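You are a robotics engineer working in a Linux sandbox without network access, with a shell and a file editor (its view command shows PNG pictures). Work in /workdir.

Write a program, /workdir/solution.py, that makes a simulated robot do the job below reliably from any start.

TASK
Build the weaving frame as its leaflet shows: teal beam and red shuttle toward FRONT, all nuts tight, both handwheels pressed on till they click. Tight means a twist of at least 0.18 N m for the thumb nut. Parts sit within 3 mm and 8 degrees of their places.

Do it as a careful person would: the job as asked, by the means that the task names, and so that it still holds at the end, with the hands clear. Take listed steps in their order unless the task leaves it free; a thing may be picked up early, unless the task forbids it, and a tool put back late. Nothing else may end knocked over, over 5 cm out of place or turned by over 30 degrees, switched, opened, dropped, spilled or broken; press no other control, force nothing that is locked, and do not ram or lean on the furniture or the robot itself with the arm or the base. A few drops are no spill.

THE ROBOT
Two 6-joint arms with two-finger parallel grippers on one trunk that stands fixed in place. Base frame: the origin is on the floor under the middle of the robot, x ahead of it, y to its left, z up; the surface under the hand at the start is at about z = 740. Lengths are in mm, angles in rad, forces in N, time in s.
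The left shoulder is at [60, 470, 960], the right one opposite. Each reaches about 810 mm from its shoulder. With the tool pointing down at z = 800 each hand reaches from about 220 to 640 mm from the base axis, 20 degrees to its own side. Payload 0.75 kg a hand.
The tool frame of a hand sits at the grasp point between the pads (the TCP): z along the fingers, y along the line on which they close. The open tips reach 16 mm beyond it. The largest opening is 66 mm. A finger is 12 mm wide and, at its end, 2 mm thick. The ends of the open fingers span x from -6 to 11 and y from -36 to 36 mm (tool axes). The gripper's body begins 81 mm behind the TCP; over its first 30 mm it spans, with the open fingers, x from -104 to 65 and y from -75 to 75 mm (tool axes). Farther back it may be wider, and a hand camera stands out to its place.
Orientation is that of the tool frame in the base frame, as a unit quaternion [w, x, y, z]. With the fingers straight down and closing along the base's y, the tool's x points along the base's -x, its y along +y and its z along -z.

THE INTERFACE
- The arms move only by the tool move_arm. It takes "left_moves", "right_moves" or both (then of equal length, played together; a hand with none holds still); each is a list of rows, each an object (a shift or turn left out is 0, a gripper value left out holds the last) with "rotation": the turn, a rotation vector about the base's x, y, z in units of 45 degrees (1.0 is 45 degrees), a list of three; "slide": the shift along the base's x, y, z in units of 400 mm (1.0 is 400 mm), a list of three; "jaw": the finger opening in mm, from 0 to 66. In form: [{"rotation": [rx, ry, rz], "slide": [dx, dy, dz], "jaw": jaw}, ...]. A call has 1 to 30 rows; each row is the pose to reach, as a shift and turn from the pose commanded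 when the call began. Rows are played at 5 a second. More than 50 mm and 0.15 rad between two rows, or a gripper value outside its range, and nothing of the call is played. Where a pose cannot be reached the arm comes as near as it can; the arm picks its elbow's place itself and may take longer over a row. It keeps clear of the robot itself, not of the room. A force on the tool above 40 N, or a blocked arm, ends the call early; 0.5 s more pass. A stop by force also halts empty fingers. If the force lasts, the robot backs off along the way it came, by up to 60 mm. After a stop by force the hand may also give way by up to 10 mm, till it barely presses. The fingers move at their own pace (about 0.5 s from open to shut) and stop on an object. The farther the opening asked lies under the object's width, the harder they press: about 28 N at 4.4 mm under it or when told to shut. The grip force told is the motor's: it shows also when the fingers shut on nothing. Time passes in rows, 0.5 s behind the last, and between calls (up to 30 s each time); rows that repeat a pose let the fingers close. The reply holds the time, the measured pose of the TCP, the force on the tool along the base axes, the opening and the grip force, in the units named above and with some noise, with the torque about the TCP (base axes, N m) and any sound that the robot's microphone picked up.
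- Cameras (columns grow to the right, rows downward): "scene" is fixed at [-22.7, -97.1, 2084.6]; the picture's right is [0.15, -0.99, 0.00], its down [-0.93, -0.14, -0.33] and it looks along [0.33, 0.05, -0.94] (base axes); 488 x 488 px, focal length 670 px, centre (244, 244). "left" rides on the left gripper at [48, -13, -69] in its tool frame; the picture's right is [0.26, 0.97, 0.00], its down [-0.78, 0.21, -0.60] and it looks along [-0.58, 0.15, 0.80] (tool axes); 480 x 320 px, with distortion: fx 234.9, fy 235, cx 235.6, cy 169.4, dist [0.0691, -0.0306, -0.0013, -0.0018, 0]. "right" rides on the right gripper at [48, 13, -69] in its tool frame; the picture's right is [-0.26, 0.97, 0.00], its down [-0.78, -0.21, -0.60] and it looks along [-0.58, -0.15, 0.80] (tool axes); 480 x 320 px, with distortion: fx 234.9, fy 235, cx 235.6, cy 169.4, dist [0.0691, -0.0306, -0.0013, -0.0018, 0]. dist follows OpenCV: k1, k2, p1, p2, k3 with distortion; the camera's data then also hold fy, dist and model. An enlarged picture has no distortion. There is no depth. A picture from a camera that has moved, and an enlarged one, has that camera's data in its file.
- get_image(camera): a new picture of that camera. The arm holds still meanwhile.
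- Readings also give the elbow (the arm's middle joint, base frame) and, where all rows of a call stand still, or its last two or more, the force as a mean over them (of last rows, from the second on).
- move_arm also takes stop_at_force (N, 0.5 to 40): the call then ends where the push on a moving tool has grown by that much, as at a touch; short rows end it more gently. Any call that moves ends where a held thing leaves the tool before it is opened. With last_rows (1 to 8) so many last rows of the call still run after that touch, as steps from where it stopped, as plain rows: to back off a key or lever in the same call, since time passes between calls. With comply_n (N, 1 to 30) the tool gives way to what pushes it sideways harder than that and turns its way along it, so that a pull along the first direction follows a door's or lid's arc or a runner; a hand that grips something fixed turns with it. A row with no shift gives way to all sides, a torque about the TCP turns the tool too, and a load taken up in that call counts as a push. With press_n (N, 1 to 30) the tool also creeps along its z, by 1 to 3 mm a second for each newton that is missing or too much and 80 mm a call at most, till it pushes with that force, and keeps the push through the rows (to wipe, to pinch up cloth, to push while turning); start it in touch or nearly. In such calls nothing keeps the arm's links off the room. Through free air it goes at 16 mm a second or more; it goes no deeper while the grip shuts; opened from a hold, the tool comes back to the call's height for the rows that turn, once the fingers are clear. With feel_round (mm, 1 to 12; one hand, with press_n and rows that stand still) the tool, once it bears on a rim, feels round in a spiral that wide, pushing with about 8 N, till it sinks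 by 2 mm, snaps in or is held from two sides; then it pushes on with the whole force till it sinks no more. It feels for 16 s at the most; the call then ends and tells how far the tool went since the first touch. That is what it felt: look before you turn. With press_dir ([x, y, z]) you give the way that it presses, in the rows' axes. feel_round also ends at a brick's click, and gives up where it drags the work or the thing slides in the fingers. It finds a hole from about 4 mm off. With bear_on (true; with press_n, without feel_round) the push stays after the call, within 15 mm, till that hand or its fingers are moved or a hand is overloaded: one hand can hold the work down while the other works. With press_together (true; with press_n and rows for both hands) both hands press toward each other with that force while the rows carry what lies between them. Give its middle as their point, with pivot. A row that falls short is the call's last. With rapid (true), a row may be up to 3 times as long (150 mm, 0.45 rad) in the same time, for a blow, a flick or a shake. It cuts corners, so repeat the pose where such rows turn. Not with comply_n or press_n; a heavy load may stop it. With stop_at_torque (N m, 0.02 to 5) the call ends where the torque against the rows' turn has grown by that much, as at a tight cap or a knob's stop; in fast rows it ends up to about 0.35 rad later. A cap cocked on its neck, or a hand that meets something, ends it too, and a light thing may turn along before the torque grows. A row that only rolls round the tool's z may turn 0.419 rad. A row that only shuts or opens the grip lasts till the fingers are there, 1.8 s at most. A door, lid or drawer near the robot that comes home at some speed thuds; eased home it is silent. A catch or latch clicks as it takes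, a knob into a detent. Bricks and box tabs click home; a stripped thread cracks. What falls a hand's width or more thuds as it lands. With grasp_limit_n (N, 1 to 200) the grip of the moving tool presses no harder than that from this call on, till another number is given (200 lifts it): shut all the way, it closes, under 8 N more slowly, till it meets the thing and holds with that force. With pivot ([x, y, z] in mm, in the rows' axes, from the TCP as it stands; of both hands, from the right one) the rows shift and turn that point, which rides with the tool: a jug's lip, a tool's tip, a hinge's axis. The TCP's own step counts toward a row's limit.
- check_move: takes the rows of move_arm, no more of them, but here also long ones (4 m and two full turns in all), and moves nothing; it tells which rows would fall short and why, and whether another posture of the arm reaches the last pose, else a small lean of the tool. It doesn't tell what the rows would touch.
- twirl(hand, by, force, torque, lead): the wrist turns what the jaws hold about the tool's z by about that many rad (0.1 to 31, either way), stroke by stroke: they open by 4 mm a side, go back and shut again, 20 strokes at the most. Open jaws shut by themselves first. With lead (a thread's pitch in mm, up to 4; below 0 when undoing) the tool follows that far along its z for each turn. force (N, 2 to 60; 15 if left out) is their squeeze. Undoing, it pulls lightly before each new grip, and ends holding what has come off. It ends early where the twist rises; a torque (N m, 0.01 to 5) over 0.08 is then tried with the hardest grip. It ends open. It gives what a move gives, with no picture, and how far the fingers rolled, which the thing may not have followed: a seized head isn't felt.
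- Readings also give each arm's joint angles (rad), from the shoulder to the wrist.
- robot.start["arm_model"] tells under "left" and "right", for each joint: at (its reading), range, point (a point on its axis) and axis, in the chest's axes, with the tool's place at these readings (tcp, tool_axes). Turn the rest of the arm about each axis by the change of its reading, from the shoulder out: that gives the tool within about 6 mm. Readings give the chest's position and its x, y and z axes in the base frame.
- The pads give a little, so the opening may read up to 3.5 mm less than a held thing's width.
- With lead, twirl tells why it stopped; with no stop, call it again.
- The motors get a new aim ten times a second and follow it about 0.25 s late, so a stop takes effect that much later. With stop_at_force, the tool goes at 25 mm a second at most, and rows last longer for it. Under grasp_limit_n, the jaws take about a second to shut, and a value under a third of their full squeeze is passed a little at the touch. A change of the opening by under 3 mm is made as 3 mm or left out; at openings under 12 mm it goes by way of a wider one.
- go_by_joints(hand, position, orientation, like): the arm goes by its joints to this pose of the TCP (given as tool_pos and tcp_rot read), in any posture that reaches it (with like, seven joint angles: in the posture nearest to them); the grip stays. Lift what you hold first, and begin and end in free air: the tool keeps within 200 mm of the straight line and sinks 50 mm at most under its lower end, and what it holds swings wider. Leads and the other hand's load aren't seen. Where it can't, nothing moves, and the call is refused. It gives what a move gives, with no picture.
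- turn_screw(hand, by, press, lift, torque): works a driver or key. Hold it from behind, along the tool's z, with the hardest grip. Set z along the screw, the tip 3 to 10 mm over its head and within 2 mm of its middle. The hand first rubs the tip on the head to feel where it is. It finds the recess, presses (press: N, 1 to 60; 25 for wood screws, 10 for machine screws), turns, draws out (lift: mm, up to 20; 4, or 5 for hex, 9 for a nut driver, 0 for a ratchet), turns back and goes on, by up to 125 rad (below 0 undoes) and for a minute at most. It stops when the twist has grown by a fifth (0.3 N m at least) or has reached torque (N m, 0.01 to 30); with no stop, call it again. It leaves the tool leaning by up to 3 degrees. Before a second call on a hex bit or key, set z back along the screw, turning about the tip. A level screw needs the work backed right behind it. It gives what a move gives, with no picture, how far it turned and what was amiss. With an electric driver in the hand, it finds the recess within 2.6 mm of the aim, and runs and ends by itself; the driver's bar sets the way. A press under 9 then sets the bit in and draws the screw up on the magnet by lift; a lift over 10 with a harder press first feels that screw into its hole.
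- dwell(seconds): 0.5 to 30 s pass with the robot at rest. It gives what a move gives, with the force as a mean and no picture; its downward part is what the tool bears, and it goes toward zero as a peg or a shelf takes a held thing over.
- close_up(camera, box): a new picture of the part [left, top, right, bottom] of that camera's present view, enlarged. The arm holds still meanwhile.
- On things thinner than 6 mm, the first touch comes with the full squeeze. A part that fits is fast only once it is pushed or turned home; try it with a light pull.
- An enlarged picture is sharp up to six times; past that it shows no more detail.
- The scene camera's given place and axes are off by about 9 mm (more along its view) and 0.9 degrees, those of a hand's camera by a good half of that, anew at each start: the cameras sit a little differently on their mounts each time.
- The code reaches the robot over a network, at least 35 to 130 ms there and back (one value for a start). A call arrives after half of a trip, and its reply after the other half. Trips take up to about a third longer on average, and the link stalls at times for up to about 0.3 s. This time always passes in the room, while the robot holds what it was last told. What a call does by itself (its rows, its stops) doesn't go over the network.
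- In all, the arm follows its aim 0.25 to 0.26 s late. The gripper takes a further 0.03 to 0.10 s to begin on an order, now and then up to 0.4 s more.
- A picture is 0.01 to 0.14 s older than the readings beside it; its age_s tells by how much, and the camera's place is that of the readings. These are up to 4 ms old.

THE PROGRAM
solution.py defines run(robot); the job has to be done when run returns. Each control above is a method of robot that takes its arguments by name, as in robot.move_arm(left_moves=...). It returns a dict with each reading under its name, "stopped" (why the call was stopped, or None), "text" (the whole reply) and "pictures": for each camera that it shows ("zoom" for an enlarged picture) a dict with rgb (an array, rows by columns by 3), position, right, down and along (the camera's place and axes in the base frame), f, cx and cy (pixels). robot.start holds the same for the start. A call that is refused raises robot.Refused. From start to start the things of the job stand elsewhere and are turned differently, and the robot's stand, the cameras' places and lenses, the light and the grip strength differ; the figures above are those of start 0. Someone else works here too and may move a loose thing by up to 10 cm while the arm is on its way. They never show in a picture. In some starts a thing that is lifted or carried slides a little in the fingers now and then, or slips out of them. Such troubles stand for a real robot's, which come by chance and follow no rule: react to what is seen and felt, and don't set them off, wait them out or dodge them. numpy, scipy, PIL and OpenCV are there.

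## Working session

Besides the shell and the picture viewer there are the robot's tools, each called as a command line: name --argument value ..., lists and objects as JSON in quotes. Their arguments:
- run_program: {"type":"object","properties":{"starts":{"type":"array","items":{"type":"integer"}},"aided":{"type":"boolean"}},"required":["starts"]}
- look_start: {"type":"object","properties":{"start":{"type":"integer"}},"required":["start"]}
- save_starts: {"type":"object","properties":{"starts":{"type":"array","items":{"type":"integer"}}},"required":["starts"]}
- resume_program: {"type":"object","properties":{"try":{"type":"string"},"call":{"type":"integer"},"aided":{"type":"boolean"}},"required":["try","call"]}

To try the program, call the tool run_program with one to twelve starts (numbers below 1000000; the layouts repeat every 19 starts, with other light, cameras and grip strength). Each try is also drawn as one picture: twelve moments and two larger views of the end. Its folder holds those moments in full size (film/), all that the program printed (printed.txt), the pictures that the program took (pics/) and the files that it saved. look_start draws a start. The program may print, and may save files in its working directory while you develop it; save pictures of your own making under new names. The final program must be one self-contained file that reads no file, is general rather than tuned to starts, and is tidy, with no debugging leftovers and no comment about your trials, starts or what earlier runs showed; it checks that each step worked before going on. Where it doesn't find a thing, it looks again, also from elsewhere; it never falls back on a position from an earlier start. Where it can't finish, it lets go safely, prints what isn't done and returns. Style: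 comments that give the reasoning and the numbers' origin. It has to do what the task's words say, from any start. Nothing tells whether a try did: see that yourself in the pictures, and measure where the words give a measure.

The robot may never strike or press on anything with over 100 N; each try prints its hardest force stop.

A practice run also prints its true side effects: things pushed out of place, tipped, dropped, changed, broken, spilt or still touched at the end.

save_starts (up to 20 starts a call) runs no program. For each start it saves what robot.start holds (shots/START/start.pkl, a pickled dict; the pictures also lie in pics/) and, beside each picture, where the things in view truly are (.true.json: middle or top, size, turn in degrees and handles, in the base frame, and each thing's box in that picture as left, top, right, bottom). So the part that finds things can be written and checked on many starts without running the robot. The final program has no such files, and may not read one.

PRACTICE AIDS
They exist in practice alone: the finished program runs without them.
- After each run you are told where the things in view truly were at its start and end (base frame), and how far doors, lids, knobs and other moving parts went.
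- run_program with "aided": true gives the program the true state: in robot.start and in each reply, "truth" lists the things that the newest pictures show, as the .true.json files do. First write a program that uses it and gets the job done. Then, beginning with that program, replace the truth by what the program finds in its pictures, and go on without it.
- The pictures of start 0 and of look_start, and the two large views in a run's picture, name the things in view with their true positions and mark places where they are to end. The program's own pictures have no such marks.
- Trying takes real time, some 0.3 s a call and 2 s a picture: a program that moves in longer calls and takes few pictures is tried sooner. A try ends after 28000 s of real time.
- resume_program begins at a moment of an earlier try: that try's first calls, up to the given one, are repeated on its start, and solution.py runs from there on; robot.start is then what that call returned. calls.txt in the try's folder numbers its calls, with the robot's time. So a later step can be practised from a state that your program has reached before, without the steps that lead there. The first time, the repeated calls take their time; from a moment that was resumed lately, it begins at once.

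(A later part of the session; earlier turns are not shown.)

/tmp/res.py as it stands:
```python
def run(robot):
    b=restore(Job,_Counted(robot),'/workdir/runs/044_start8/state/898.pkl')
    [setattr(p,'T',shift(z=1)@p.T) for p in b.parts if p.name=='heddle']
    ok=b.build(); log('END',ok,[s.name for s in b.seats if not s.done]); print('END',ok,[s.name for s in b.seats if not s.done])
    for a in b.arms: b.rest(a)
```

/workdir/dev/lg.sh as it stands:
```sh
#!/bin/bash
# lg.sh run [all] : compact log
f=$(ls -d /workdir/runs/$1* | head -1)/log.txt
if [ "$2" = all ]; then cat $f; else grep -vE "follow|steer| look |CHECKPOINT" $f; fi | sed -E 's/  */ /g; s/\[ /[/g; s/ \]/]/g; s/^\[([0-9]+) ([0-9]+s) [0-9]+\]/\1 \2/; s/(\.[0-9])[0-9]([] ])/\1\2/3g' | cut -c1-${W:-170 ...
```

```bash
cd /workdir; W=150 dev/lg.sh 045 | head -120
```

```text
898 0s MOVE shuttle right 3.49 to [-30. 0.] lean [0. 0. -1.]
903 1339s measure shuttle 1 tries 4 0.68 [1.02 -0.9 0.6 -5.5 -52.2 2.1]
903 1339s odd 7.8
908 1344s reached [0.2 0.55 0.87]
909 1346s gripped 9.9 6
911 1347s measure shuttle 1 tries 4 0.69 [-0.27 0.0 -0.5 2.7 -3.0 -1.6]
912 1352s watch 3 [2.19] [[-0.62 0.3 -0.7]]
916 1362s measure base 16 tries 0 0.83 [-0.12 0.0 -0.1 -0. -0.1 -0.8]
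916 1362s measure base 16 tries 0 0.79 [-0.08 -0.5 -0.0 0.0 -0.2 -2.1]
916 1362s measure shuttle 1 tries 6 0.64 [0.82 0.9 -0.0 -7.7 -27.3 -1.0]
916 1362s peck 0 height 39.88 True [1.63 -3.2 -39.8 10.1 19.0 -9.7]
928 1374s lowered 6.86 of 7.0 owed 0.42 [-0.0 -0.0 -6.8 1.5 -3.5 -0.9] [-2.9 -4.1 1.5]
930 1374s measure base 16 tries 0 0.83 [0.19 0.4 -0.1 -0.0 -0.1 2.8]
930 1374s measure base 16 tries 0 0.84 [-0.21 -0.6 -0.0 0.0 -0.1 -5.5]
930 1374s measure shuttle 1 tries 6 0.63 [-0.25 -0.9 -0.1 2.8 0.7 -4.4]
930 1374s peck 1 height 6.79 False [-0.64 0.6 -6.7 -0.2 -4.6 1.4]
933 1378s measure base 16 tries 0 0.84 [0.23 0.6 -0.1 -0.0 -0.1 6.0]
933 1378s measure shuttle 1 tries 5 0.66 [0.48 0.0 0.3 -6.5 -29.6 -9.0]
933 1378s SEATED? shuttle True 1.53 [0.48 0.0 0.3 -6.5 -29.6 -9.0]
933 1378s MOVE shed stick right 3.53 to [30. 0.] lean [0. 0. -1.]
938 1396s measure shed stick 1 tries 5 0.67 [0.36 0.3 -0.3 2.1 -8.0 0.0]
938 1396s odd 3.62
943 1402s reached [-1.18 -1.31 2.2]
944 1402s gripped 4.8 6
946 1404s measure shed stick 1 tries 0 0.84 [-0.16 0.2 -0.5 10.9 15.5 1.2]
948 1415s watch 3 [2.18] [[-0.62 0.3 -0.7]]
952 1425s measure base 17 tries 0 0.86 [-0.11 0.0 -0.1 0.1 -0.3 -0.9]
952 1425s measure base 17 tries 0 0.7 [0.32 0.44 0.4 -0.2 -0.9 0.8]
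952 1425s measure shed stick 1 tries 4 0.72 [1.81 1.0 -0.5 14.4 8.9 -3.4]
952 1425s peck 0 height 38.08 False [-1.18 -1.2 -38.0 -21.6 -15.3 -4.0]
966 1438s lowered 8.51 of 7.0 owed 3.34 [-0.1 2.3 -8.5 16.7 -6.5 -0.5] [-0.0 -4.3 10.7]
968 1438s measure base 17 tries 0 0.85 [-0.17 -0.2 -0.1 0.0 -0.2 0.2]
968 1438s measure base 17 tries 0 0.72 [-0.2 -0.46 0.3 -0.4 -1.1 -6.0]
968 1438s measure shed stick 1 tries 7 0.61 [0.13 2.1 0.3 155.4 -52.3 -0.4]
968 1438s peck 1 height 8.62 True [-1.41 -0.8 -8.6 -138.6 44.2 -5.8]
972 1444s lowered -2.94 of 7.0 owed 0 [1.36 2.3 2.9 -44.0 28.8 1.2] [4.0 3.4 -1.3]
974 1444s measure base 17 tries 0 0.87 [0.38 0.4 -0.1 -0. -0.1 5.1]
974 1444s measure base 17 tries 0 0.55 [-1.53 -1.5 -0.2 0.2 0.9 -5.7]
974 1444s measure shed stick 1 tries 6 0.73 [3.39 2.6 1.0 28.7 -138.3 -6.9]
974 1444s peck 2 height 2.32 True [-5.48 -2.1 -2.3 -77.4 176.0 5.1]
976 1448s lowered 7.32 of 7.0 owed 0 [4.54 21.9 -7.3 -62.0 6.5 14.7] [1.1 -5.0 -1.5]
978 1448s measure base 17 tries 0 0.88 [0.38 4.7 -0.1 0.0 -0.3 -9.3]
978 1448s measure base 17 tries 0 0.5 [-0.1 -0.02 0.29 -0.1 -0.4 -5.9]
978 1448s measure shed stick 1 tries 0 0.78 [-0.47 -0.4 0.4 -55.6 -4.6 3.8]
978 1448s peck 3 height 7.85 True [4.38 26.6 -7.8 -5.4 10.7 -4.9]
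981 1452s lowered 32.66 of 7.0 owed 19.66 [1.4 -5.1 -32.6 -125.1 79.8 -12.7] [1.1 -3.6 1.4]
983 1452s measure base 17 tries 0 0 [0. 0. 0. 0. 0. 0.]
983 1452s measure base 17 tries 0 0 [0. 0. 0. 0. 0. 0.]
983 1452s measure shed stick 1 tries 11 0.54 [-0.28 0.2 0.9 27.7 -1.2 26.7]
983 1452s peck 4 height 24.44 True [3.85 -2.9 -24.4 -137.9 67.8 -35.4]
984 1454s >> None right hand out of reach, approached as far as the arm can: row 1 (row 1: the arm is stretched; short by 7.0 mm and 0.0 rad)
994 1463s lowered 25.4 of 7.0 owed 11.42 [-0.47 -1.3 -25.4 -102.7 146.2 3.3] [0.9 -0.2 0.6]
996 1463s measure base 17 tries 0 0 [0. 0. 0. 0. 0. 0.]
996 1463s measure base 17 tries 0 0.01 [-0.48 0.2 -0.0 -0.0 0. -2.8]
996 1463s measure shed stick 1 tries 9 0.57 [0.49 -0.0 -0.6 -2.7 -16.1 -11.3]
996 1463s peck 5 height 27.91 True [-2.04 -2.8 -27.9 -101.4 166.9 16.8]
1004 1472s lowered 1.66 of 7.0 owed 0 [3.1 -1.35 -1.6 -106.8 107.0 -0.7] [-3.5 1.2 0.0]
1006 1472s measure base 17 tries 0 0 [0. 0. 0. 0. 0. 0.]
1006 1472s measure base 17 tries 0 0.09 [-0.91 0.2 0. -0.0 -0.0 -1.2]
1006 1472s measure shed stick 1 tries 3 0.78 [0.43 -1.8 0.2 -119.0 -9.2 57.1]
1006 1472s peck 6 height 2.07 True [1.33 -0.3 -2.0 10.0 112.9 -69.6]
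1010 1477s lowered 1.48 of 7.0 owed 0 [3.19 0.6 -1.4 -36.9 14.1 2.3] [0.1 5.2 5.9]
1012 1477s measure base 17 tries 0 0 [0. 0. 0. 0. 0. 0.]
1012 1477s measure base 17 tries 0 0.09 [-1.14 0.2 0.0 -0.0 -0.0 -0.4]
1012 1477s measure shed stick 1 tries 12 0.45 [-3.01 -2.8 -3.5 -86.8 -57.0 41.4]
1012 1477s TROUBLE the shed stick does not show in the hand
1020 1498s measure base 17 tries 21 0.35 [-3.7 11. -0.01 -0.9 -1.5 18.9]
1052 1590s TROUBLE not to be found: base
1052 1590s END False ['shed stick']
```

```bash
cd /workdir; awk -F'[[ ]' '$2>=952 && $2<=977' runs/045*/log.txt | grep -E "steer|follow|lowered" | cut -c1-170 | sed -E 's/  */ /g'; sed -n 1,97p src/b_solids.py | grep -vE '^\s*$' | tail -62
```

```text
[953 1427s 202] follow right 4 [-0. 1.67 5.29 15.08 -2.99 0.06] [-4.13 -8.09 -0.67]
[953 1427s 202] steer [ 0.1 2.16 -0.92 15.08 -2.99 0.06] [ 4.21 -8.97 -1. -2.84 -2.4 5.8 ] [-4.13 -8.09 -0.67]
[954 1428s 203] steer [ 0.06 2.56 -0.78 17.49 -3.68 0.76] [ 4.36 -10.26 0.05 1.02 -9.78 4.97] [-5.23 -7.88 -0.16]
[955 1429s 204] steer [-0.36 -0.57 -2. 3.57 -1.48 0.93] [ 4.33 -8.32 -2.75 -0.55 -2.17 4.37] [1.81 2.6 0.99]
[956 1430s 205] steer [-0.5 -0.11 -2. 4.04 -0.93 0.98] [ 4.68 -5.13 -14.35 0.17 9.24 3.97] [3.93 5.29 2.77]
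[957 1431s 207] steer [ 1.11 1.47 -1.08 13.02 -6.48 1.09] [ 3.76 -3.91 -8.85 1.27 -5.89 2.15] [-4.72 -7.08 0.23]
[958 1431s 208] steer [-0.18 -0.83 -2. 3.94 -1.84 3.54] [ 3.91 -4.75 -5.61 -0.07 -3.11 -0.8 ] [-0.71 -2.3 0.31]
[959 1433s 210] steer [ 0.01 -0.84 -2. 4.22 -1.96 3.33] [ 3.6 -2.52 -8.54 -0.88 0.77 -3.3 ] [-3.22 -5.99 0.22]
[960 1433s 212] steer [-0.46 -1.43 -1.33 1.73 0.19 3.28] [ 3.55 0.27 -8.51 -1.73 4.38 -5.54] [0.61 1.3 1.59]
[961 1434s 214] steer [ 1.21 1.42 -1.07 14.33 -7.02 0.24] [ 3.49 0.46 -12.03 -2.3 -1.67 -4.85] [-3.43 -7.99 0.33]
[962 1435s 216] steer [ 0.82 1.42 -1.22 15.36 -5. -0.72] [ 3.14 0.43 -10.46 -0.87 -8.06 -4.53] [-5.62 -8.58 1.74]
[963 1436s 218] steer [ 0.09 1.18 -1.68 14.51 -2.25 -2.45] [ 3.24 1.3 -9.89 1.17 -11.68 -2.35] [-0.59 -2.79 5.41]
[964 1437s 220] steer [-0.01 1.28 -1.57 14.37 -2.08 -2.35] [ 3.44 3.86 -11.81 2.85 -14.47 -0.66] [ 0.11 -2.99 6.21]
[965 1438s 223] steer [ 0.11 2.15 -0.93 18.95 -4.89 -2.02] [ 4.06 1. -10.73 4.92 -20.55 1.09] [ -6.73 -14.17 5.26]
[966 1438s 225] lowered 8.51 of 7.0 owed 3.34 [-0.13 2.37 -8.51 16.75 -6.51 -0.55] [-0.07 -4.38 10.71]
[969 1442s 234] follow right 7 [ -1.5 -1.87 -4.8 -16.8 7.31 5.79] [-2.81 -3.49 0.12]
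[969 1442s 234] steer [ 7.53 12.81 -0.13 -16.8 7.31 5.79] [ 4.26 -10.15 -18. -3. -2.4 6. ] [-2.81 -3.49 0.12]
[970 1442s 235] steer [ 3.29 5.81 -0.3 -43.44 28.1 4.32] [ 2.63 -32.11 17.17 2.1 -28.34 3.13] [-1.01 -1.8 -0.29]
[971 1443s 235] steer [ 1.35 2.69 -0.66 -52.41 33.4 3.08] [ 2.72 -30.16 22.32 2.81 -27.02 1.46] [-0.8 -1.6 0.81]
[972 1444s 237] lowered -2.94 of 7.0 owed 0 [ 1.36 2.36 2.94 -44.06 28.83 1.27] [ 4.01 3.48 -1.32]
[975 1448s 250] follow right 9 [-12.97 8.77 3.34 4.57 14.41 11.14] [6.13 3.49 4.17]
[975 1448s 250] steer [ 4.77 36.61 -0.05 4.57 14.41 11.14] [ -4.3 -10.09 -1.03 3.36 -2.4 -6. ] [6.13 3.49 4.17]
[976 1448s 252] lowered 7.32 of 7.0 owed 0 [ 4.54 21.99 -7.32 -62.09 6.57 14.74] [ 1.18 -5.01 -1.59]
    """A convex solid lofted through rings that have the same number of corners."""
    def __init__(self, rings, material):
        rings = np.array(rings, float)
        count, n = rings.shape[:2]
        self.material = MATERIALS.index(material)
        self.corners = rings.reshape(-1, 3)
        faces = [list(range(n)), [(count - 1) * n + i for i in range(n)]]
        for r, i in itertools.product(range(count - 1), range(n)):
            j = (i + 1) % n
            faces.append([r * n + i, r * n + j, (r + 1) * n + j, (r + 1) * n + i])
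        middle = self.corners.mean(0)
        normals, shared = [], {}
        for k, face in enumerate(faces):
            p = self.corners[face] - self.corners[face].mean(0)
            normal = unit(np.cross(p, np.roll(p, -1, 0)).sum(0))
            normals.append(normal * np.sign(normal @ (self.corners[face].mean(0) - middle)))
            for a, b in zip(face, face[1:] + face[:1]):
                shared.setdefault((min(a, b), max(a, b)), []).append(k)
        self.normals = np.array(normals)
        self.offsets = (self.corners @ self.normals.T).max(0)
        self.ends = self.corners[np.array(list(shared))]
        self.sides = self.normals[np.array(list(shared.values()))]
def box(x, y, z, material):
    """A box between the limits given for each axis."""
    ring = [(x[0], y[0]), (x[1], y[0]), (x[1], y[1]), (x[0], y[1])]
    return Solid([[(a, b, c) for a, b in ring] for c in z], material)
def lathe(axis, profile, material, at=(0, 0, 0), n=24):
    """A round solid along a local axis; the profile lists (place on the axis, radius)."""
    angles = (np.arange(n) + 0.5) * 2 * np.pi / n
    # The corners stand out as far as the facets fall short of the circle.
    circle = np.stack([np.cos(angles), np.sin(angles)], 1) * 2 / (1 + np.cos(np.pi / n))
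    rings = [np.roll(np.c_[np.full(n, s), circle * r], axis, 1) + at for s, r in profile]
    return Solid(rings, material)
def both(half):
    return (-half, half)
class Shape:
    def __init__(self, solids):
        self.solids = solids
        self.ends = np.concatenate([s.ends for s in solids])
        self.sides = np.concatenate([s.sides for s in solids])
        self.owner = np.concatenate([np.full(len(s.ends), k) for k, s in enumerate(solids)])
        # Facets that meet at under 35 degrees stand for a round surface: no crease shows.
        self.round = (self.sides[:, 0] * self.sides[:, 1]).sum(1) > np.cos(35 * DEG)
        self.corners = np.concatenate([s.corners for s in solids])
        self.low, self.high = self.corners.min(0), self.corners.max(0)
        self.middle = (self.low + self.high) / 2
        self.radius = np.linalg.norm(self.corners - self.middle, axis=1).max()
        self.centres = np.array([s.corners.mean(0) for s in solids])
        self.radii = np.array([np.linalg.norm(s.corners - c, axis=1).max()
                               for s, c in zip(solids, self.centres)])
class Thing:
    """A shape with a pose: in the room, or in the tool frame of the arm that holds it."""
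    def __init__(self, name, shape, T=None, holder=None):
        self.name, self.shape, self.T, self.holder = name, shape, T, holder
        self.seat = None  # its place in the frame, once it is there
        self.grasp = None  # the number of the grasp by which it was last taken
    @property
    def world(self):
        return self.T if self.holder is None else self.holder.tool @ self.T
    @property
    def middle(self):
        return carry(self.world, self.shape.middle)
```

```bash
cd /workdir; cat src/m_dragging.py; cat dev/sim.py
```

```text
# ======================================================================================
# Sliding the frame. Some seats lie beyond either arm, the far nuts nearly always, so a
# hand takes the frame by a side and draws it over the mat. Here places on the mat are
# complex numbers, and a pose is a place and a heading of length one.
# ======================================================================================

HANDLES = [-98.0, -46.5, -15.5, 15.5, 46.5, 98.0]  # places along a side
GYRATION = 125.0  # the lever of the base's friction against turning
GRIP_LEVER = 40.0  # the grip holds 0.6 N m and the frame drags with 9 N; two thirds are used
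STRIDE, STRIDES = 10.0, 14
LEAD = 25.0  # the arm is soft: its aim has to be so far ahead before the frame follows
WRIST_REACH = 588.0  # from the shoulder, with the elbow still well bent
FOOTPRINT = np.array([115 + 86j, -115 + 86j, -115 - 97j, 115 - 97j])  # the wheels included
# What a seat that comes within reach is worth, and what it costs to get there.
SEAT_WORTH, DRAG_COST, BLOCKER_COST = 3.5, 2.0, 2.5


def planar(points):
    return points[..., 0] + 1j * points[..., 1]


def spatial(places):
    return np.stack([places.real, places.imag, 0 * places.real], -1)


def drag_path(handle, way, share):
    """The base's poses, from its own frame, as a handle draws it with its middle going one
    way and the grip bearing that share of its torque: friction's limit is an ellipsoid."""
    rate = 0.0
    for _ in range(4):
        torque = share * GRIP_LEVER * np.hypot(1, GYRATION * rate)
        rate = ((handle.conjugate() * way).imag + torque) / GYRATION ** 2 + 1e-9
    headings = np.exp(1j * rate * STRIDE * np.arange(STRIDES + 1) / abs(way + 1j * rate * handle))
    return way * (headings - 1) / (1j * rate), headings


class Stand:
    """A pose of the frame, the drags that lead to it and the loose parts that are in their way."""

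    def __init__(self, place, heading, legs, blockers):
        self.place, self.heading, self.legs, self.blockers = place, heading, legs, blockers
        self.T = flat(place.real, place.imag, 0, np.angle(heading))
        self.score = self.serves = None


class DragPlanner:
    def __init__(self, bench):
        self.bench, self.to_base = bench, inverse(bench.base.T)
        self.shoulders = np.array([carry(arm.model.stand(), SHOULDER * (1, arm.side, 1))
                                   for arm in bench.arms])
        self.bare = bench.heights(bench.parts)
        self.framed = bench.heights(bench.loose)
        self.movable = [part for part in bench.loose if part.holder is None and part.name in PARKING
                        and part not in bench.aboard]
        fixed = [carry(t.T, s.corners) for t in bench.things for s in t.shape.solids[t.name == "mat":]
                 if t.name == "mat" or t in bench.loose and t.holder is None and t.name not in PARKING]
        outlines = [np.concatenate(fixed)] + [carry(p.T, SKINS[p.name]) for p in self.movable]
        # Each obstacle is a few points, marked with a bit: the first for all that is fixed.
        self.points, self.bits = [], []
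        for bit, outline in [(1, c) for c in fixed] + [(2 << k, c) for k, c in enumerate(outlines[1:])]:
            box_corners = cv2.boxPoints(cv2.minAreaRect(outline[:, :2].astype(np.float32)))
            ring = planar(np.r_[box_corners, box_corners[:1]])
            for a, b in zip(ring, ring[1:]):
                some = np.linspace(a, b, 2 + int(abs(b - a) / (400 if bit == 1 else 25)))[1:]
                self.points += list(some)
                self.bits += [bit] * len(some)
        self.points, self.bits = np.array(self.points), np.array(self.bits)
        self._list_drags()
        self.seats = [(seat, self._ways_to(seat)) for seat in bench.seats if seat.part is None]

    def wrists(self, tools):
        """For tool poses in the room: the wrists' places on the base, and how far over the
        mat from a shoulder they may be."""
        points = backed_off(tools, HOVER)[:, :3, 3] - HAND * tools[:, :3, 2]
        rise = points[:, 2] - self.shoulders[0, 2]
        return planar(carry(self.to_base, points)), np.sqrt(WRIST_REACH ** 2 - rise ** 2)

    def _list_drags(self):
        self.handles, paths, wrists, reaches, spots = [], [], [], [], []
        for side in (part for part in self.bench.frame if part.name == "side"):
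            heights = self.bench.heights(self.bench.loose + [side])
            for x in HANDLES:
                tools = side.T @ np.array([g[0] for g in grasps_at((x, 0, 33), EY, 20, ASLANT)])
                cost, openings = squeeze(tools, 20, heights)
                wrist, reach = self.wrists(tools)
                reach[np.isinf(cost)] = 0
                for angle, share in itertools.product(range(0, 360, 30), (-1, 0, 1)):
                    self.handles.append((self.to_base @ tools, cost, openings))
                    spots.append(planar(carry(self.to_base @ side.T, (x, 0, 0))))
                    paths.append(drag_path(spots[-1], np.exp(1j * angle * DEG), share))
                    wrists.append(wrist[::2])
                    reaches.append(np.maximum(reach[::2], reach[1::2]))
        self.paths, self.grips, self.reaches = np.array(paths), np.array(wrists), np.array(reaches)
        self.spots = np.array(spots)

    def _ways_to(self, seat):
        """For each arm: the wrist's places, reaches and costs with which it can serve a seat."""
        bench, grasps = self.bench, GRASPS[seat.name]
        stance = bench.base.T @ seat.last_held
        tools = stance @ grasps.twins @ grasps.poses[:, None]
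        setting = holds(None, seat.name, [stance], self.framed, seat.grasps)[0]
        setting += 1.5 * (1 + tools[..., 2, 2])
        parts = [part for part in bench.loose if part.name == seat.name]
        ways = []
        for arm in bench.arms:
            taking = np.full(len(tools), MOVE_COST if seat.name in PARKING else np.inf)
            for part in parts:
                if part.holder is None:
                    taking = np.minimum(taking, holds(arm, seat.name, [part.T], self.bare)[0].min(1))
                elif part.holder is arm:
                    taking[part.grasp] = 0
            cost = (setting + taking[:, None]).ravel()
            order = np.argsort(cost)[:np.isfinite(cost).sum()]
            wrist, reach = self.wrists(tools.reshape(-1, 4, 4)[order])
            _, first = np.unique(np.round(wrist / 20), return_index=True)
            ways.append((wrist[first], reach[first], cost[order][first]))
        return ways

    def judge(self, places, headings):
        """For poses of the frame: the worth of the seats that can be served there, in their
        order, less a little for how far off the next is; and whether any can be served."""
        worth, count = np.zeros((2, len(places)))
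        going = np.ones(len(places), bool)
        shoulders = (planar(self.shoulders)[:, None] - places) / headings
        for _, group in itertools.groupby(self.seats, lambda pair: pair[0].step):
            shorts = []
            for seat, ways in group:
                gain, short = np.zeros(len(places)), np.full(len(places), 400.0)
                for own, other, (wrist, reach, cost) in zip(shoulders, shoulders[::-1], ways):
                    beyond = np.abs(own[:, None] - wrist) - reach
                    if seat.name == "wheel":  # the other hand, leaning, reaches 100 mm farther
                        spot = 15.5 * np.sign(seat.T[0, 3]) + STUD_Y * 1j
                        beyond = np.maximum(beyond, np.abs(other - spot)[:, None] - WRIST_REACH - 70)
                    gains = np.maximum(SEAT_WORTH - cost + beyond.clip(-30) / -60, 0.5) * (beyond < 0)
                    gain = np.maximum(gain, gains.max(1, initial=0))
                    short = np.minimum(short, beyond.min(1, initial=400))
                worth += gain * going
                count += (short < 0) * going
                shorts.append(np.maximum(short, 0))
            worth -= np.sum(shorts, 0) / 50 * going
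            going &= np.max(shorts, 0) == 0
        return worth, count > 0

    def hits(self, places, headings, margin):
        """The bits of the obstacles that the frame comes that near to, at each pose."""
        low, high = FOOTPRINT[2] - margin * (1 + 1j), FOOTPRINT[0] + margin * (1 + 1j)
        points = (self.points - places[..., None]) * headings[..., None].conj()
        inside = ((points.real > low.real) & (points.real < high.real)
                  & (points.imag > low.imag) & (points.imag < high.imag))
        corners = spatial(places[..., None] + headings[..., None] * FOOTPRINT)
        studs = spatial(places[..., None] + headings[..., None] * planar(np.array(CORNERS)))
        barred = ((self.bare.under(corners, margin) > margin / 2 + 1).any(-1)
                  | (np.abs(studs[..., :2]) > MAT_HALF + 12 - margin).any((-1, -2)))
        return np.bitwise_or.reduce(self.bits * inside, -1) | barred

    def follow_on(self, stand):
        """The poses that one more drag leads to: places, headings, blockers, drags, strides."""
        places = stand.place + stand.heading * self.paths[:, 0]
        headings = stand.heading * self.paths[:, 1]
        able = np.zeros(places.shape, bool)
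        for arm, shoulder in zip(self.bench.arms, planar(self.shoulders)):
            apart_ = np.abs(((shoulder - places) / headings)[..., None] - self.grips[:, None])
            within = np.logical_and.accumulate(apart_ < self.reaches[:, None], 1).any(2)
            able |= within & (arm.load is None)
        # With the tool upright, the plate keeps a hand's aim some 235 mm ahead of the robot.
        hands = places + headings * self.spots[:, None]
        aims = spatial(hands + LEAD / STRIDE * np.diff(hands, prepend=hands[:, :1]))
        able &= carry(inverse(self.bench.arms[0].model.stand()), aims)[..., 0] > 235
        # A frame that stands close to something may be drawn away from it.
        bits = np.ones(places.shape, int)
        for strides, margin in ((slice(1, 3), 2.0), (slice(3, None), 12.0)):
            some = able[:, strides]
            bits[:, strides][some] = self.hits(places[:, strides][some], headings[:, strides][some], margin)
        bits[:, 0] = stand.blockers
        bits = np.bitwise_or.accumulate(bits, 1)
        drags, strides = np.nonzero((bits & 1 == 0) & (np.arange(STRIDES + 1) > 2))
        return places[drags, strides], headings[drags, strides], bits[drags, strides], drags, strides

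    def stands(self, depth=5, width=30):
        """Poses worth going to, best first, from a beam search over drags."""
        base = self.bench.base.T
        front = [Stand(planar(base[:3, 3]), np.exp(1j * yaw_of(base)), [], 0)]
        worth, serves = self.judge(np.array([front[0].place]), np.array([front[0].heading]))
        front[0].score, front[0].serves = worth[0], serves[0]
        found = list(front)
        for level in range(1, depth + 1) if len(self.paths) else ():
            ends = [self.follow_on(stand) for stand in front]
            if not ends:
                break
            parents = np.repeat(np.arange(len(front)), [len(end[0]) for end in ends])
            places, headings, bits, drags, strides = (np.concatenate(c) for c in zip(*ends))
            cost = DRAG_COST * level + 0.02 * strides + BLOCKER_COST * sum(
                bits >> k & 1 for k in range(1, len(self.movable) + 1))
            order = thinned(places, headings, cost, 8.0)
            worth, serves = self.judge(places[order], headings[order])
            score, before, front = worth - cost[order], front, []
            picks = thinned(places[order], headings[order], -score, 25.0)[:width]
            for k, value, good in zip(order[picks], score[picks], serves[picks]):
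                parent = before[parents[k]]
                front.append(Stand(places[k], headings[k],
                                   parent.legs + [(parent, drags[k], strides[k])], bits[k]))
                front[-1].score, front[-1].serves = value, good
            found += front
        return sorted((stand for stand in found if stand.serves), key=lambda stand: -stand.score)

    def track(self, leg):
        """The base's poses along a drag."""
        stand, drag, strides = leg
        return stand.T @ np.array([flat(p.real, p.imag, 0, np.angle(h))
                                   for p, h in self.paths[drag].T[:strides + 1]])

    def grip_for(self, leg, heights):
        """The best arm, grasp (in the base's frame) and opening for a drag, or None."""
        track, (grasps, price, openings) = self.track(leg), self.handles[leg[1]]
        tools = track[:, None] @ grasps
        led = tools[-1:].copy()
        led[..., :3, 3] += LEAD / STRIDE * (tools[-1] - tools[-2])[:, :3, 3]
        tools = np.r_[tools, led].reshape(-1, 4, 4)
        clear = heights.clear(tools, np.r_[BODY_SKIN, finger_points(38)], 6.0)
        clear[-len(grasps):] = True
        choices = []
        for arm in (arm for arm in self.bench.arms if arm.load is None):
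            cost = np.where(clear, strain(arm, tools), np.inf).reshape(-1, len(grasps)).max(0) + price
            rolls = arm.model.joints(tools)[:, 5].reshape(-1, len(grasps))
            cost[np.ptp(rolls, axis=0) > np.pi] = np.inf
            choices += [(cost.min(), arm, grasps[cost.argmin()], openings[cost.argmin()])]
        best = min(choices, key=lambda choice: choice[0])
        return best[1:] if np.isfinite(best[0]) else None


def thinned(places, headings, cost, cell):
    """The cheapest pose in each cell of so many mm, cheapest first."""
    order = np.argsort(cost)
    cells = np.rint(np.c_[places.real, places.imag, 120 * np.angle(headings)][order] / cell)
    return order[np.sort(np.unique(cells @ (1e6, 1e3, 1), return_index=True)[1])]


class Dragging(Fastening):
    @property
    def aboard(self):
        """The loose parts that lie on the base, and go where it goes."""
        return [part for part in self.loose if part.holder is None and part.T is not None
                and (np.abs(carry(inverse(self.base.T), part.middle)[:2]) < (115, 86)).all()]

    def put_frame(self, T):
        motion = T @ inverse(self.base.T)
        for part in self.frame + self.aboard:
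            part.T = motion @ part.T

    def drag(self, arm, grasp, opening, track):
        """Takes the frame by a side and draws it along a track of poses."""
        self.rest(arm.other)
        self.travel(arm, arm.model.joints(backed_off(self.base.T @ grasp, HOVER)), opening)
        if not self.measure_frame(arm.look()):
            raise Trouble("the frame is not where it was", self.base)
        self.reach_for(arm, self.base, grasp)
        arm.grip(0)
        width = arm.opening
        if abs(width - 19.5) > 3:
            raise Trouble(f"the fingers shut to {width} mm on the frame", self.base)

        def hand():
            """The fingertips' place and the heading of their closing line."""
            return flat(*carry(arm.tool, PINCH), np.arctan2(arm.tool[1, 1], arm.tool[0, 1]))

        held = inverse(self.base.T) @ hand()
        marks = track @ held
        for _ in range(len(marks) + 12):
            # The aim is led on by whatever is missing to the next mark.
            misses = gap(hand(), marks)
            nearest = np.linalg.norm(misses[:, :2], axis=1).argmin()
            step = misses[min(nearest + 1, len(marks) - 1)] * (1, 1, 0, 0, 0, 1)
            pried = arm.opening > width + 2 or np.linalg.norm(arm.force) > 28
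            log('   drag', nearest, step[[0, 1, 5]] * [1, 1, 1e3], arm.force, arm.torque[2], arm.opening)  #DEV
            if pried or np.linalg.norm(step[:2]) < 3:
                break
            step[2] = np.clip(0.4 * arm.force[2] - 0.4, -2, 2)  # neither lift it nor press it down
            tool = inverse(arm.bias) @ nudge(hand(), 0.9 * step) @ inverse(hand()) @ arm.tool
            change = arm.model.joints(tool) - arm.q
            if arm.spare(arm.aim + change) < -0.02 or arm.jog(change, 2)["stopped"]:
                break
        arm.ease()
        T = hand() @ inverse(held)
        self.put_frame(flat(*T[:2, 3], 0, yaw_of(T)))
        log('  dragged', gap(track[-1], self.base.T)[[0, 1, 5]] * [1, 1, 1e3])  #DEV
        self.let_go(arm, opening)
        self.measure(self.frame, [arm.look()], doubt_of(2, 0.15, 0.04, 2))
        self.find_frame(arm)
        log('  measured', gap(track[-1], self.base.T)[[0, 1, 5]] * [1, 1, 1e3])  #DEV
# offline run of the planners with a teleporting executor
from off import *
class Sim(Job):
    n=0
    def carry_out(self,m):
        p=m.part; self.n+=1
        self.say.append(f"{p.name[:5]}:{m.arm.name[0]}{m.cost:.1f}"+('' if m.seat else f'>park{m.goal[:3,3].round().astype(int).tolist()}'))
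        p.T=m.goal if m.seat is None else self.base.T@m.seat.T
        if m.seat: p.seat=m.seat; m.seat.part=p; m.seat.done=True
    def drag(self,arm,grasp,opening,track):
        self.n+=1; T=nudge(track[-1],self.rng.normal(0,1,6)*(3,3,0,0,0,0.03)); self.put_frame(T)
        self.say.append(f"DRAG:{arm.name[0]}({T[0,3]:.0f},{T[1,3]:.0f},{yaw_of(T)/DEG:.0f})")
import core
if 'v' not in sys.argv: core.log=lambda *a,**k:None
for k in [int(a) for a in sys.argv[1:] if a.isdigit()]:
    b=layout(k,Sim); b.say=[]; t=time.time(); b.rng=np.random.default_rng(int(os.environ.get('SEED',0)))
    try:
        while b.due and b.n<50: b.advance()
    except Trouble as e: b.say.append('TROUBLE '+str(e))
    d=sum('DRAG' in s for s in b.say); pk=sum('park' in s for s in b.say)
    print(k,'OK' if not b.due else 'FAIL',f'drags {d} parks {pk} {time.time()-t:.0f}s',' '.join(b.say) if b.due or 'q' not in sys.argv else '',flush=True)
```

```bash
cd /workdir; ls; wc -l src/*; cat mk.sh; cat dev/full.py; cat dev/res.sh; cat dev/devlog.py
```

```text
dev
mk.sh
mont.py
pics
runs
shots
solution.py
src
start0
    82 src/a_geometry.py
    97 src/b_solids.py
    99 src/b_things.py
   124 src/c_kinematics.py
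   292 src/d_edges.py
   228 src/e_locate.py
   104 src/f_room.py
   180 src/g_search.py
   295 src/h_arm.py
   192 src/i_bench.py
   245 src/j_grasps.py
   309 src/k_handling.py
   205 src/l_fastening.py
   290 src/m_dragging.py
   214 src/n_job.py
  2956 total
#!/bin/bash
# development build: sources + log helper + an experiment
cd /workdir; cat src/*.py dev/devlog.py $@ > solution.py
def run(robot):
    b=Job(_Counted(robot)); _LOG['bench']=b
    b.survey(); ok=b.build(); log('END',ok,[s.name for s in b.seats if not s.done]); print('END',ok,[s.name for s in b.seats if not s.done])
    for a in b.arms: b.rest(a)
#!/bin/bash
# res.sh run call : build a resume of that checkpoint
d=$(ls -d /workdir/runs/$1* | head -1)
cat > /tmp/res.py <<E
def run(robot):
    b=restore(Job,_Counted(robot),'$d/state/$2.pkl')
    $3
    ok=b.build(); log('END',ok,[s.name for s in b.seats if not s.done]); print('END',ok,[s.name for s in b.seats if not s.done])
    for a in b.arms: b.rest(a)
E
/workdir/mk.sh /tmp/res.py; echo $(basename $d) $2
import pickle as _pk, time as _tm, os as _os
np.set_printoptions(suppress=True,linewidth=200)
_LOGF=open('log.txt','w'); _T0=_tm.time(); _LOG=dict(n=0,calls=0,clock=0.,last=None)
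def log(*a,view=None):
    if view is not None:
        _LOG['n']+=1; view.number=_LOG['n']; a=(f'#{view.number}',)+a
        _os.makedirs('views',exist_ok=True)
        b=_LOG.get('bench')
        _pk.dump(dict(rgb=cv2.imencode('.png',np.clip(np.rint(view.rgb/view.tint),0,255).astype(np.uint8))[1],tint=view.tint,f=view.f,centre=view.centre,T=view.T,
          things=[(t.name,t.T) for t in b.things if t.holder is None] if b else [],
          riders=[(t.name,T,2*t.shape.solids[1].corners[0,1] if t.name=='fingers' else None) for t,T in view.riders]),open(f'views/{view.number:03d}.pkl','wb'))
    print(f'[{_LOG["calls"]} {_LOG["clock"]:.0f}s {_tm.time()-_T0:.0f}]',*[round(float(x),2) if isinstance(x,(float,np.floating)) else np.round(x,2) if isinstance(x,np.ndarray) else x for x in a],flush=True,file=_LOGF)
class _Counted:
    def __init__(s,r): s.r=r; s.start=r.start; s.Refused=r.Refused
    def __getattr__(s,k):
        def f(**kw):
            rep=getattr(s.r,k)(**kw); _LOG['calls']+=1; _LOG['clock']=rep.get('clock',_LOG['clock']); _LOG['last']=rep
            odd=[l for l in rep['text'].splitlines() if l.strip() and 'joints allow' not in l and 'stops so far' not in l and not l.startswith(('left_','right_','chest','clock'))]
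            if k not in('close_up','check_move') and (rep.get('stopped') or odd): log('   >>',repr(rep.get('stopped')),' | '.join(odd)[:400])
            return rep
        return f
def checkpoint(b):
    _os.makedirs('state',exist_ok=True)
    d=dict(calls=_LOG['calls'],parts=[{k:(v.name if k=='holder' and v else b.seats.index(v) if k=='seat' and v else v) for k,v in p.__dict__.items() if k!='shape'} for p in b.parts],
      arms=[dict(model=a.model.__dict__,aim=a.aim,bias=a.bias,tint=a.tint,q=a.q) for a in b.arms],
      done=[s.done for s in b.seats],tried=[s.tried for s in b.seats],
      extra={k:v for k,v in b.__dict__.items() if isinstance(v,(np.ndarray,int,float))})
    _pk.dump(d,open(f'state/{_LOG["calls"]}.pkl','wb')); log('CHECKPOINT',_LOG['calls'])
def restore(cls,robot,path):
    d=_pk.load(open(path,'rb')); robot.start['pictures']={'scene':None}
    g=globals(); old=g['find_mat']; g['find_mat']=lambda *a:pose((480,0,749)); b=cls(robot); g['find_mat']=old
    for a,s in zip(b.arms,d['arms']):
        a.model.__dict__.update(s['model']); a.aim,a.bias,a.tint,a.q=s['aim'],s['bias'],s['tint'],s['q']
        if a.aim.shape!=(6,): a.assume(0)
    for p,s in zip(b.parts,d['parts']):
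        p.__dict__.update(s)
        if p.T is not None: p.T=pose(p.T[:3,3],Rotation.from_matrix(p.T[:3,:3]).as_matrix())
        if p.holder: p.holder=[a for a in b.arms if a.name==p.holder][0]; p.holder.load=p
        if p.seat is not None: p.seat=b.seats[p.seat]; p.seat.part=p
    for s,f in zip(b.seats,d.get('done',[s.part is not None for s in b.seats])): s.done=f
    for s,f in zip(b.seats,d.get('tried',[])): s.tried=f
    b.__dict__.update(d['extra']); _LOG['calls']=d['calls']; _LOG['bench']=b
    return b
```

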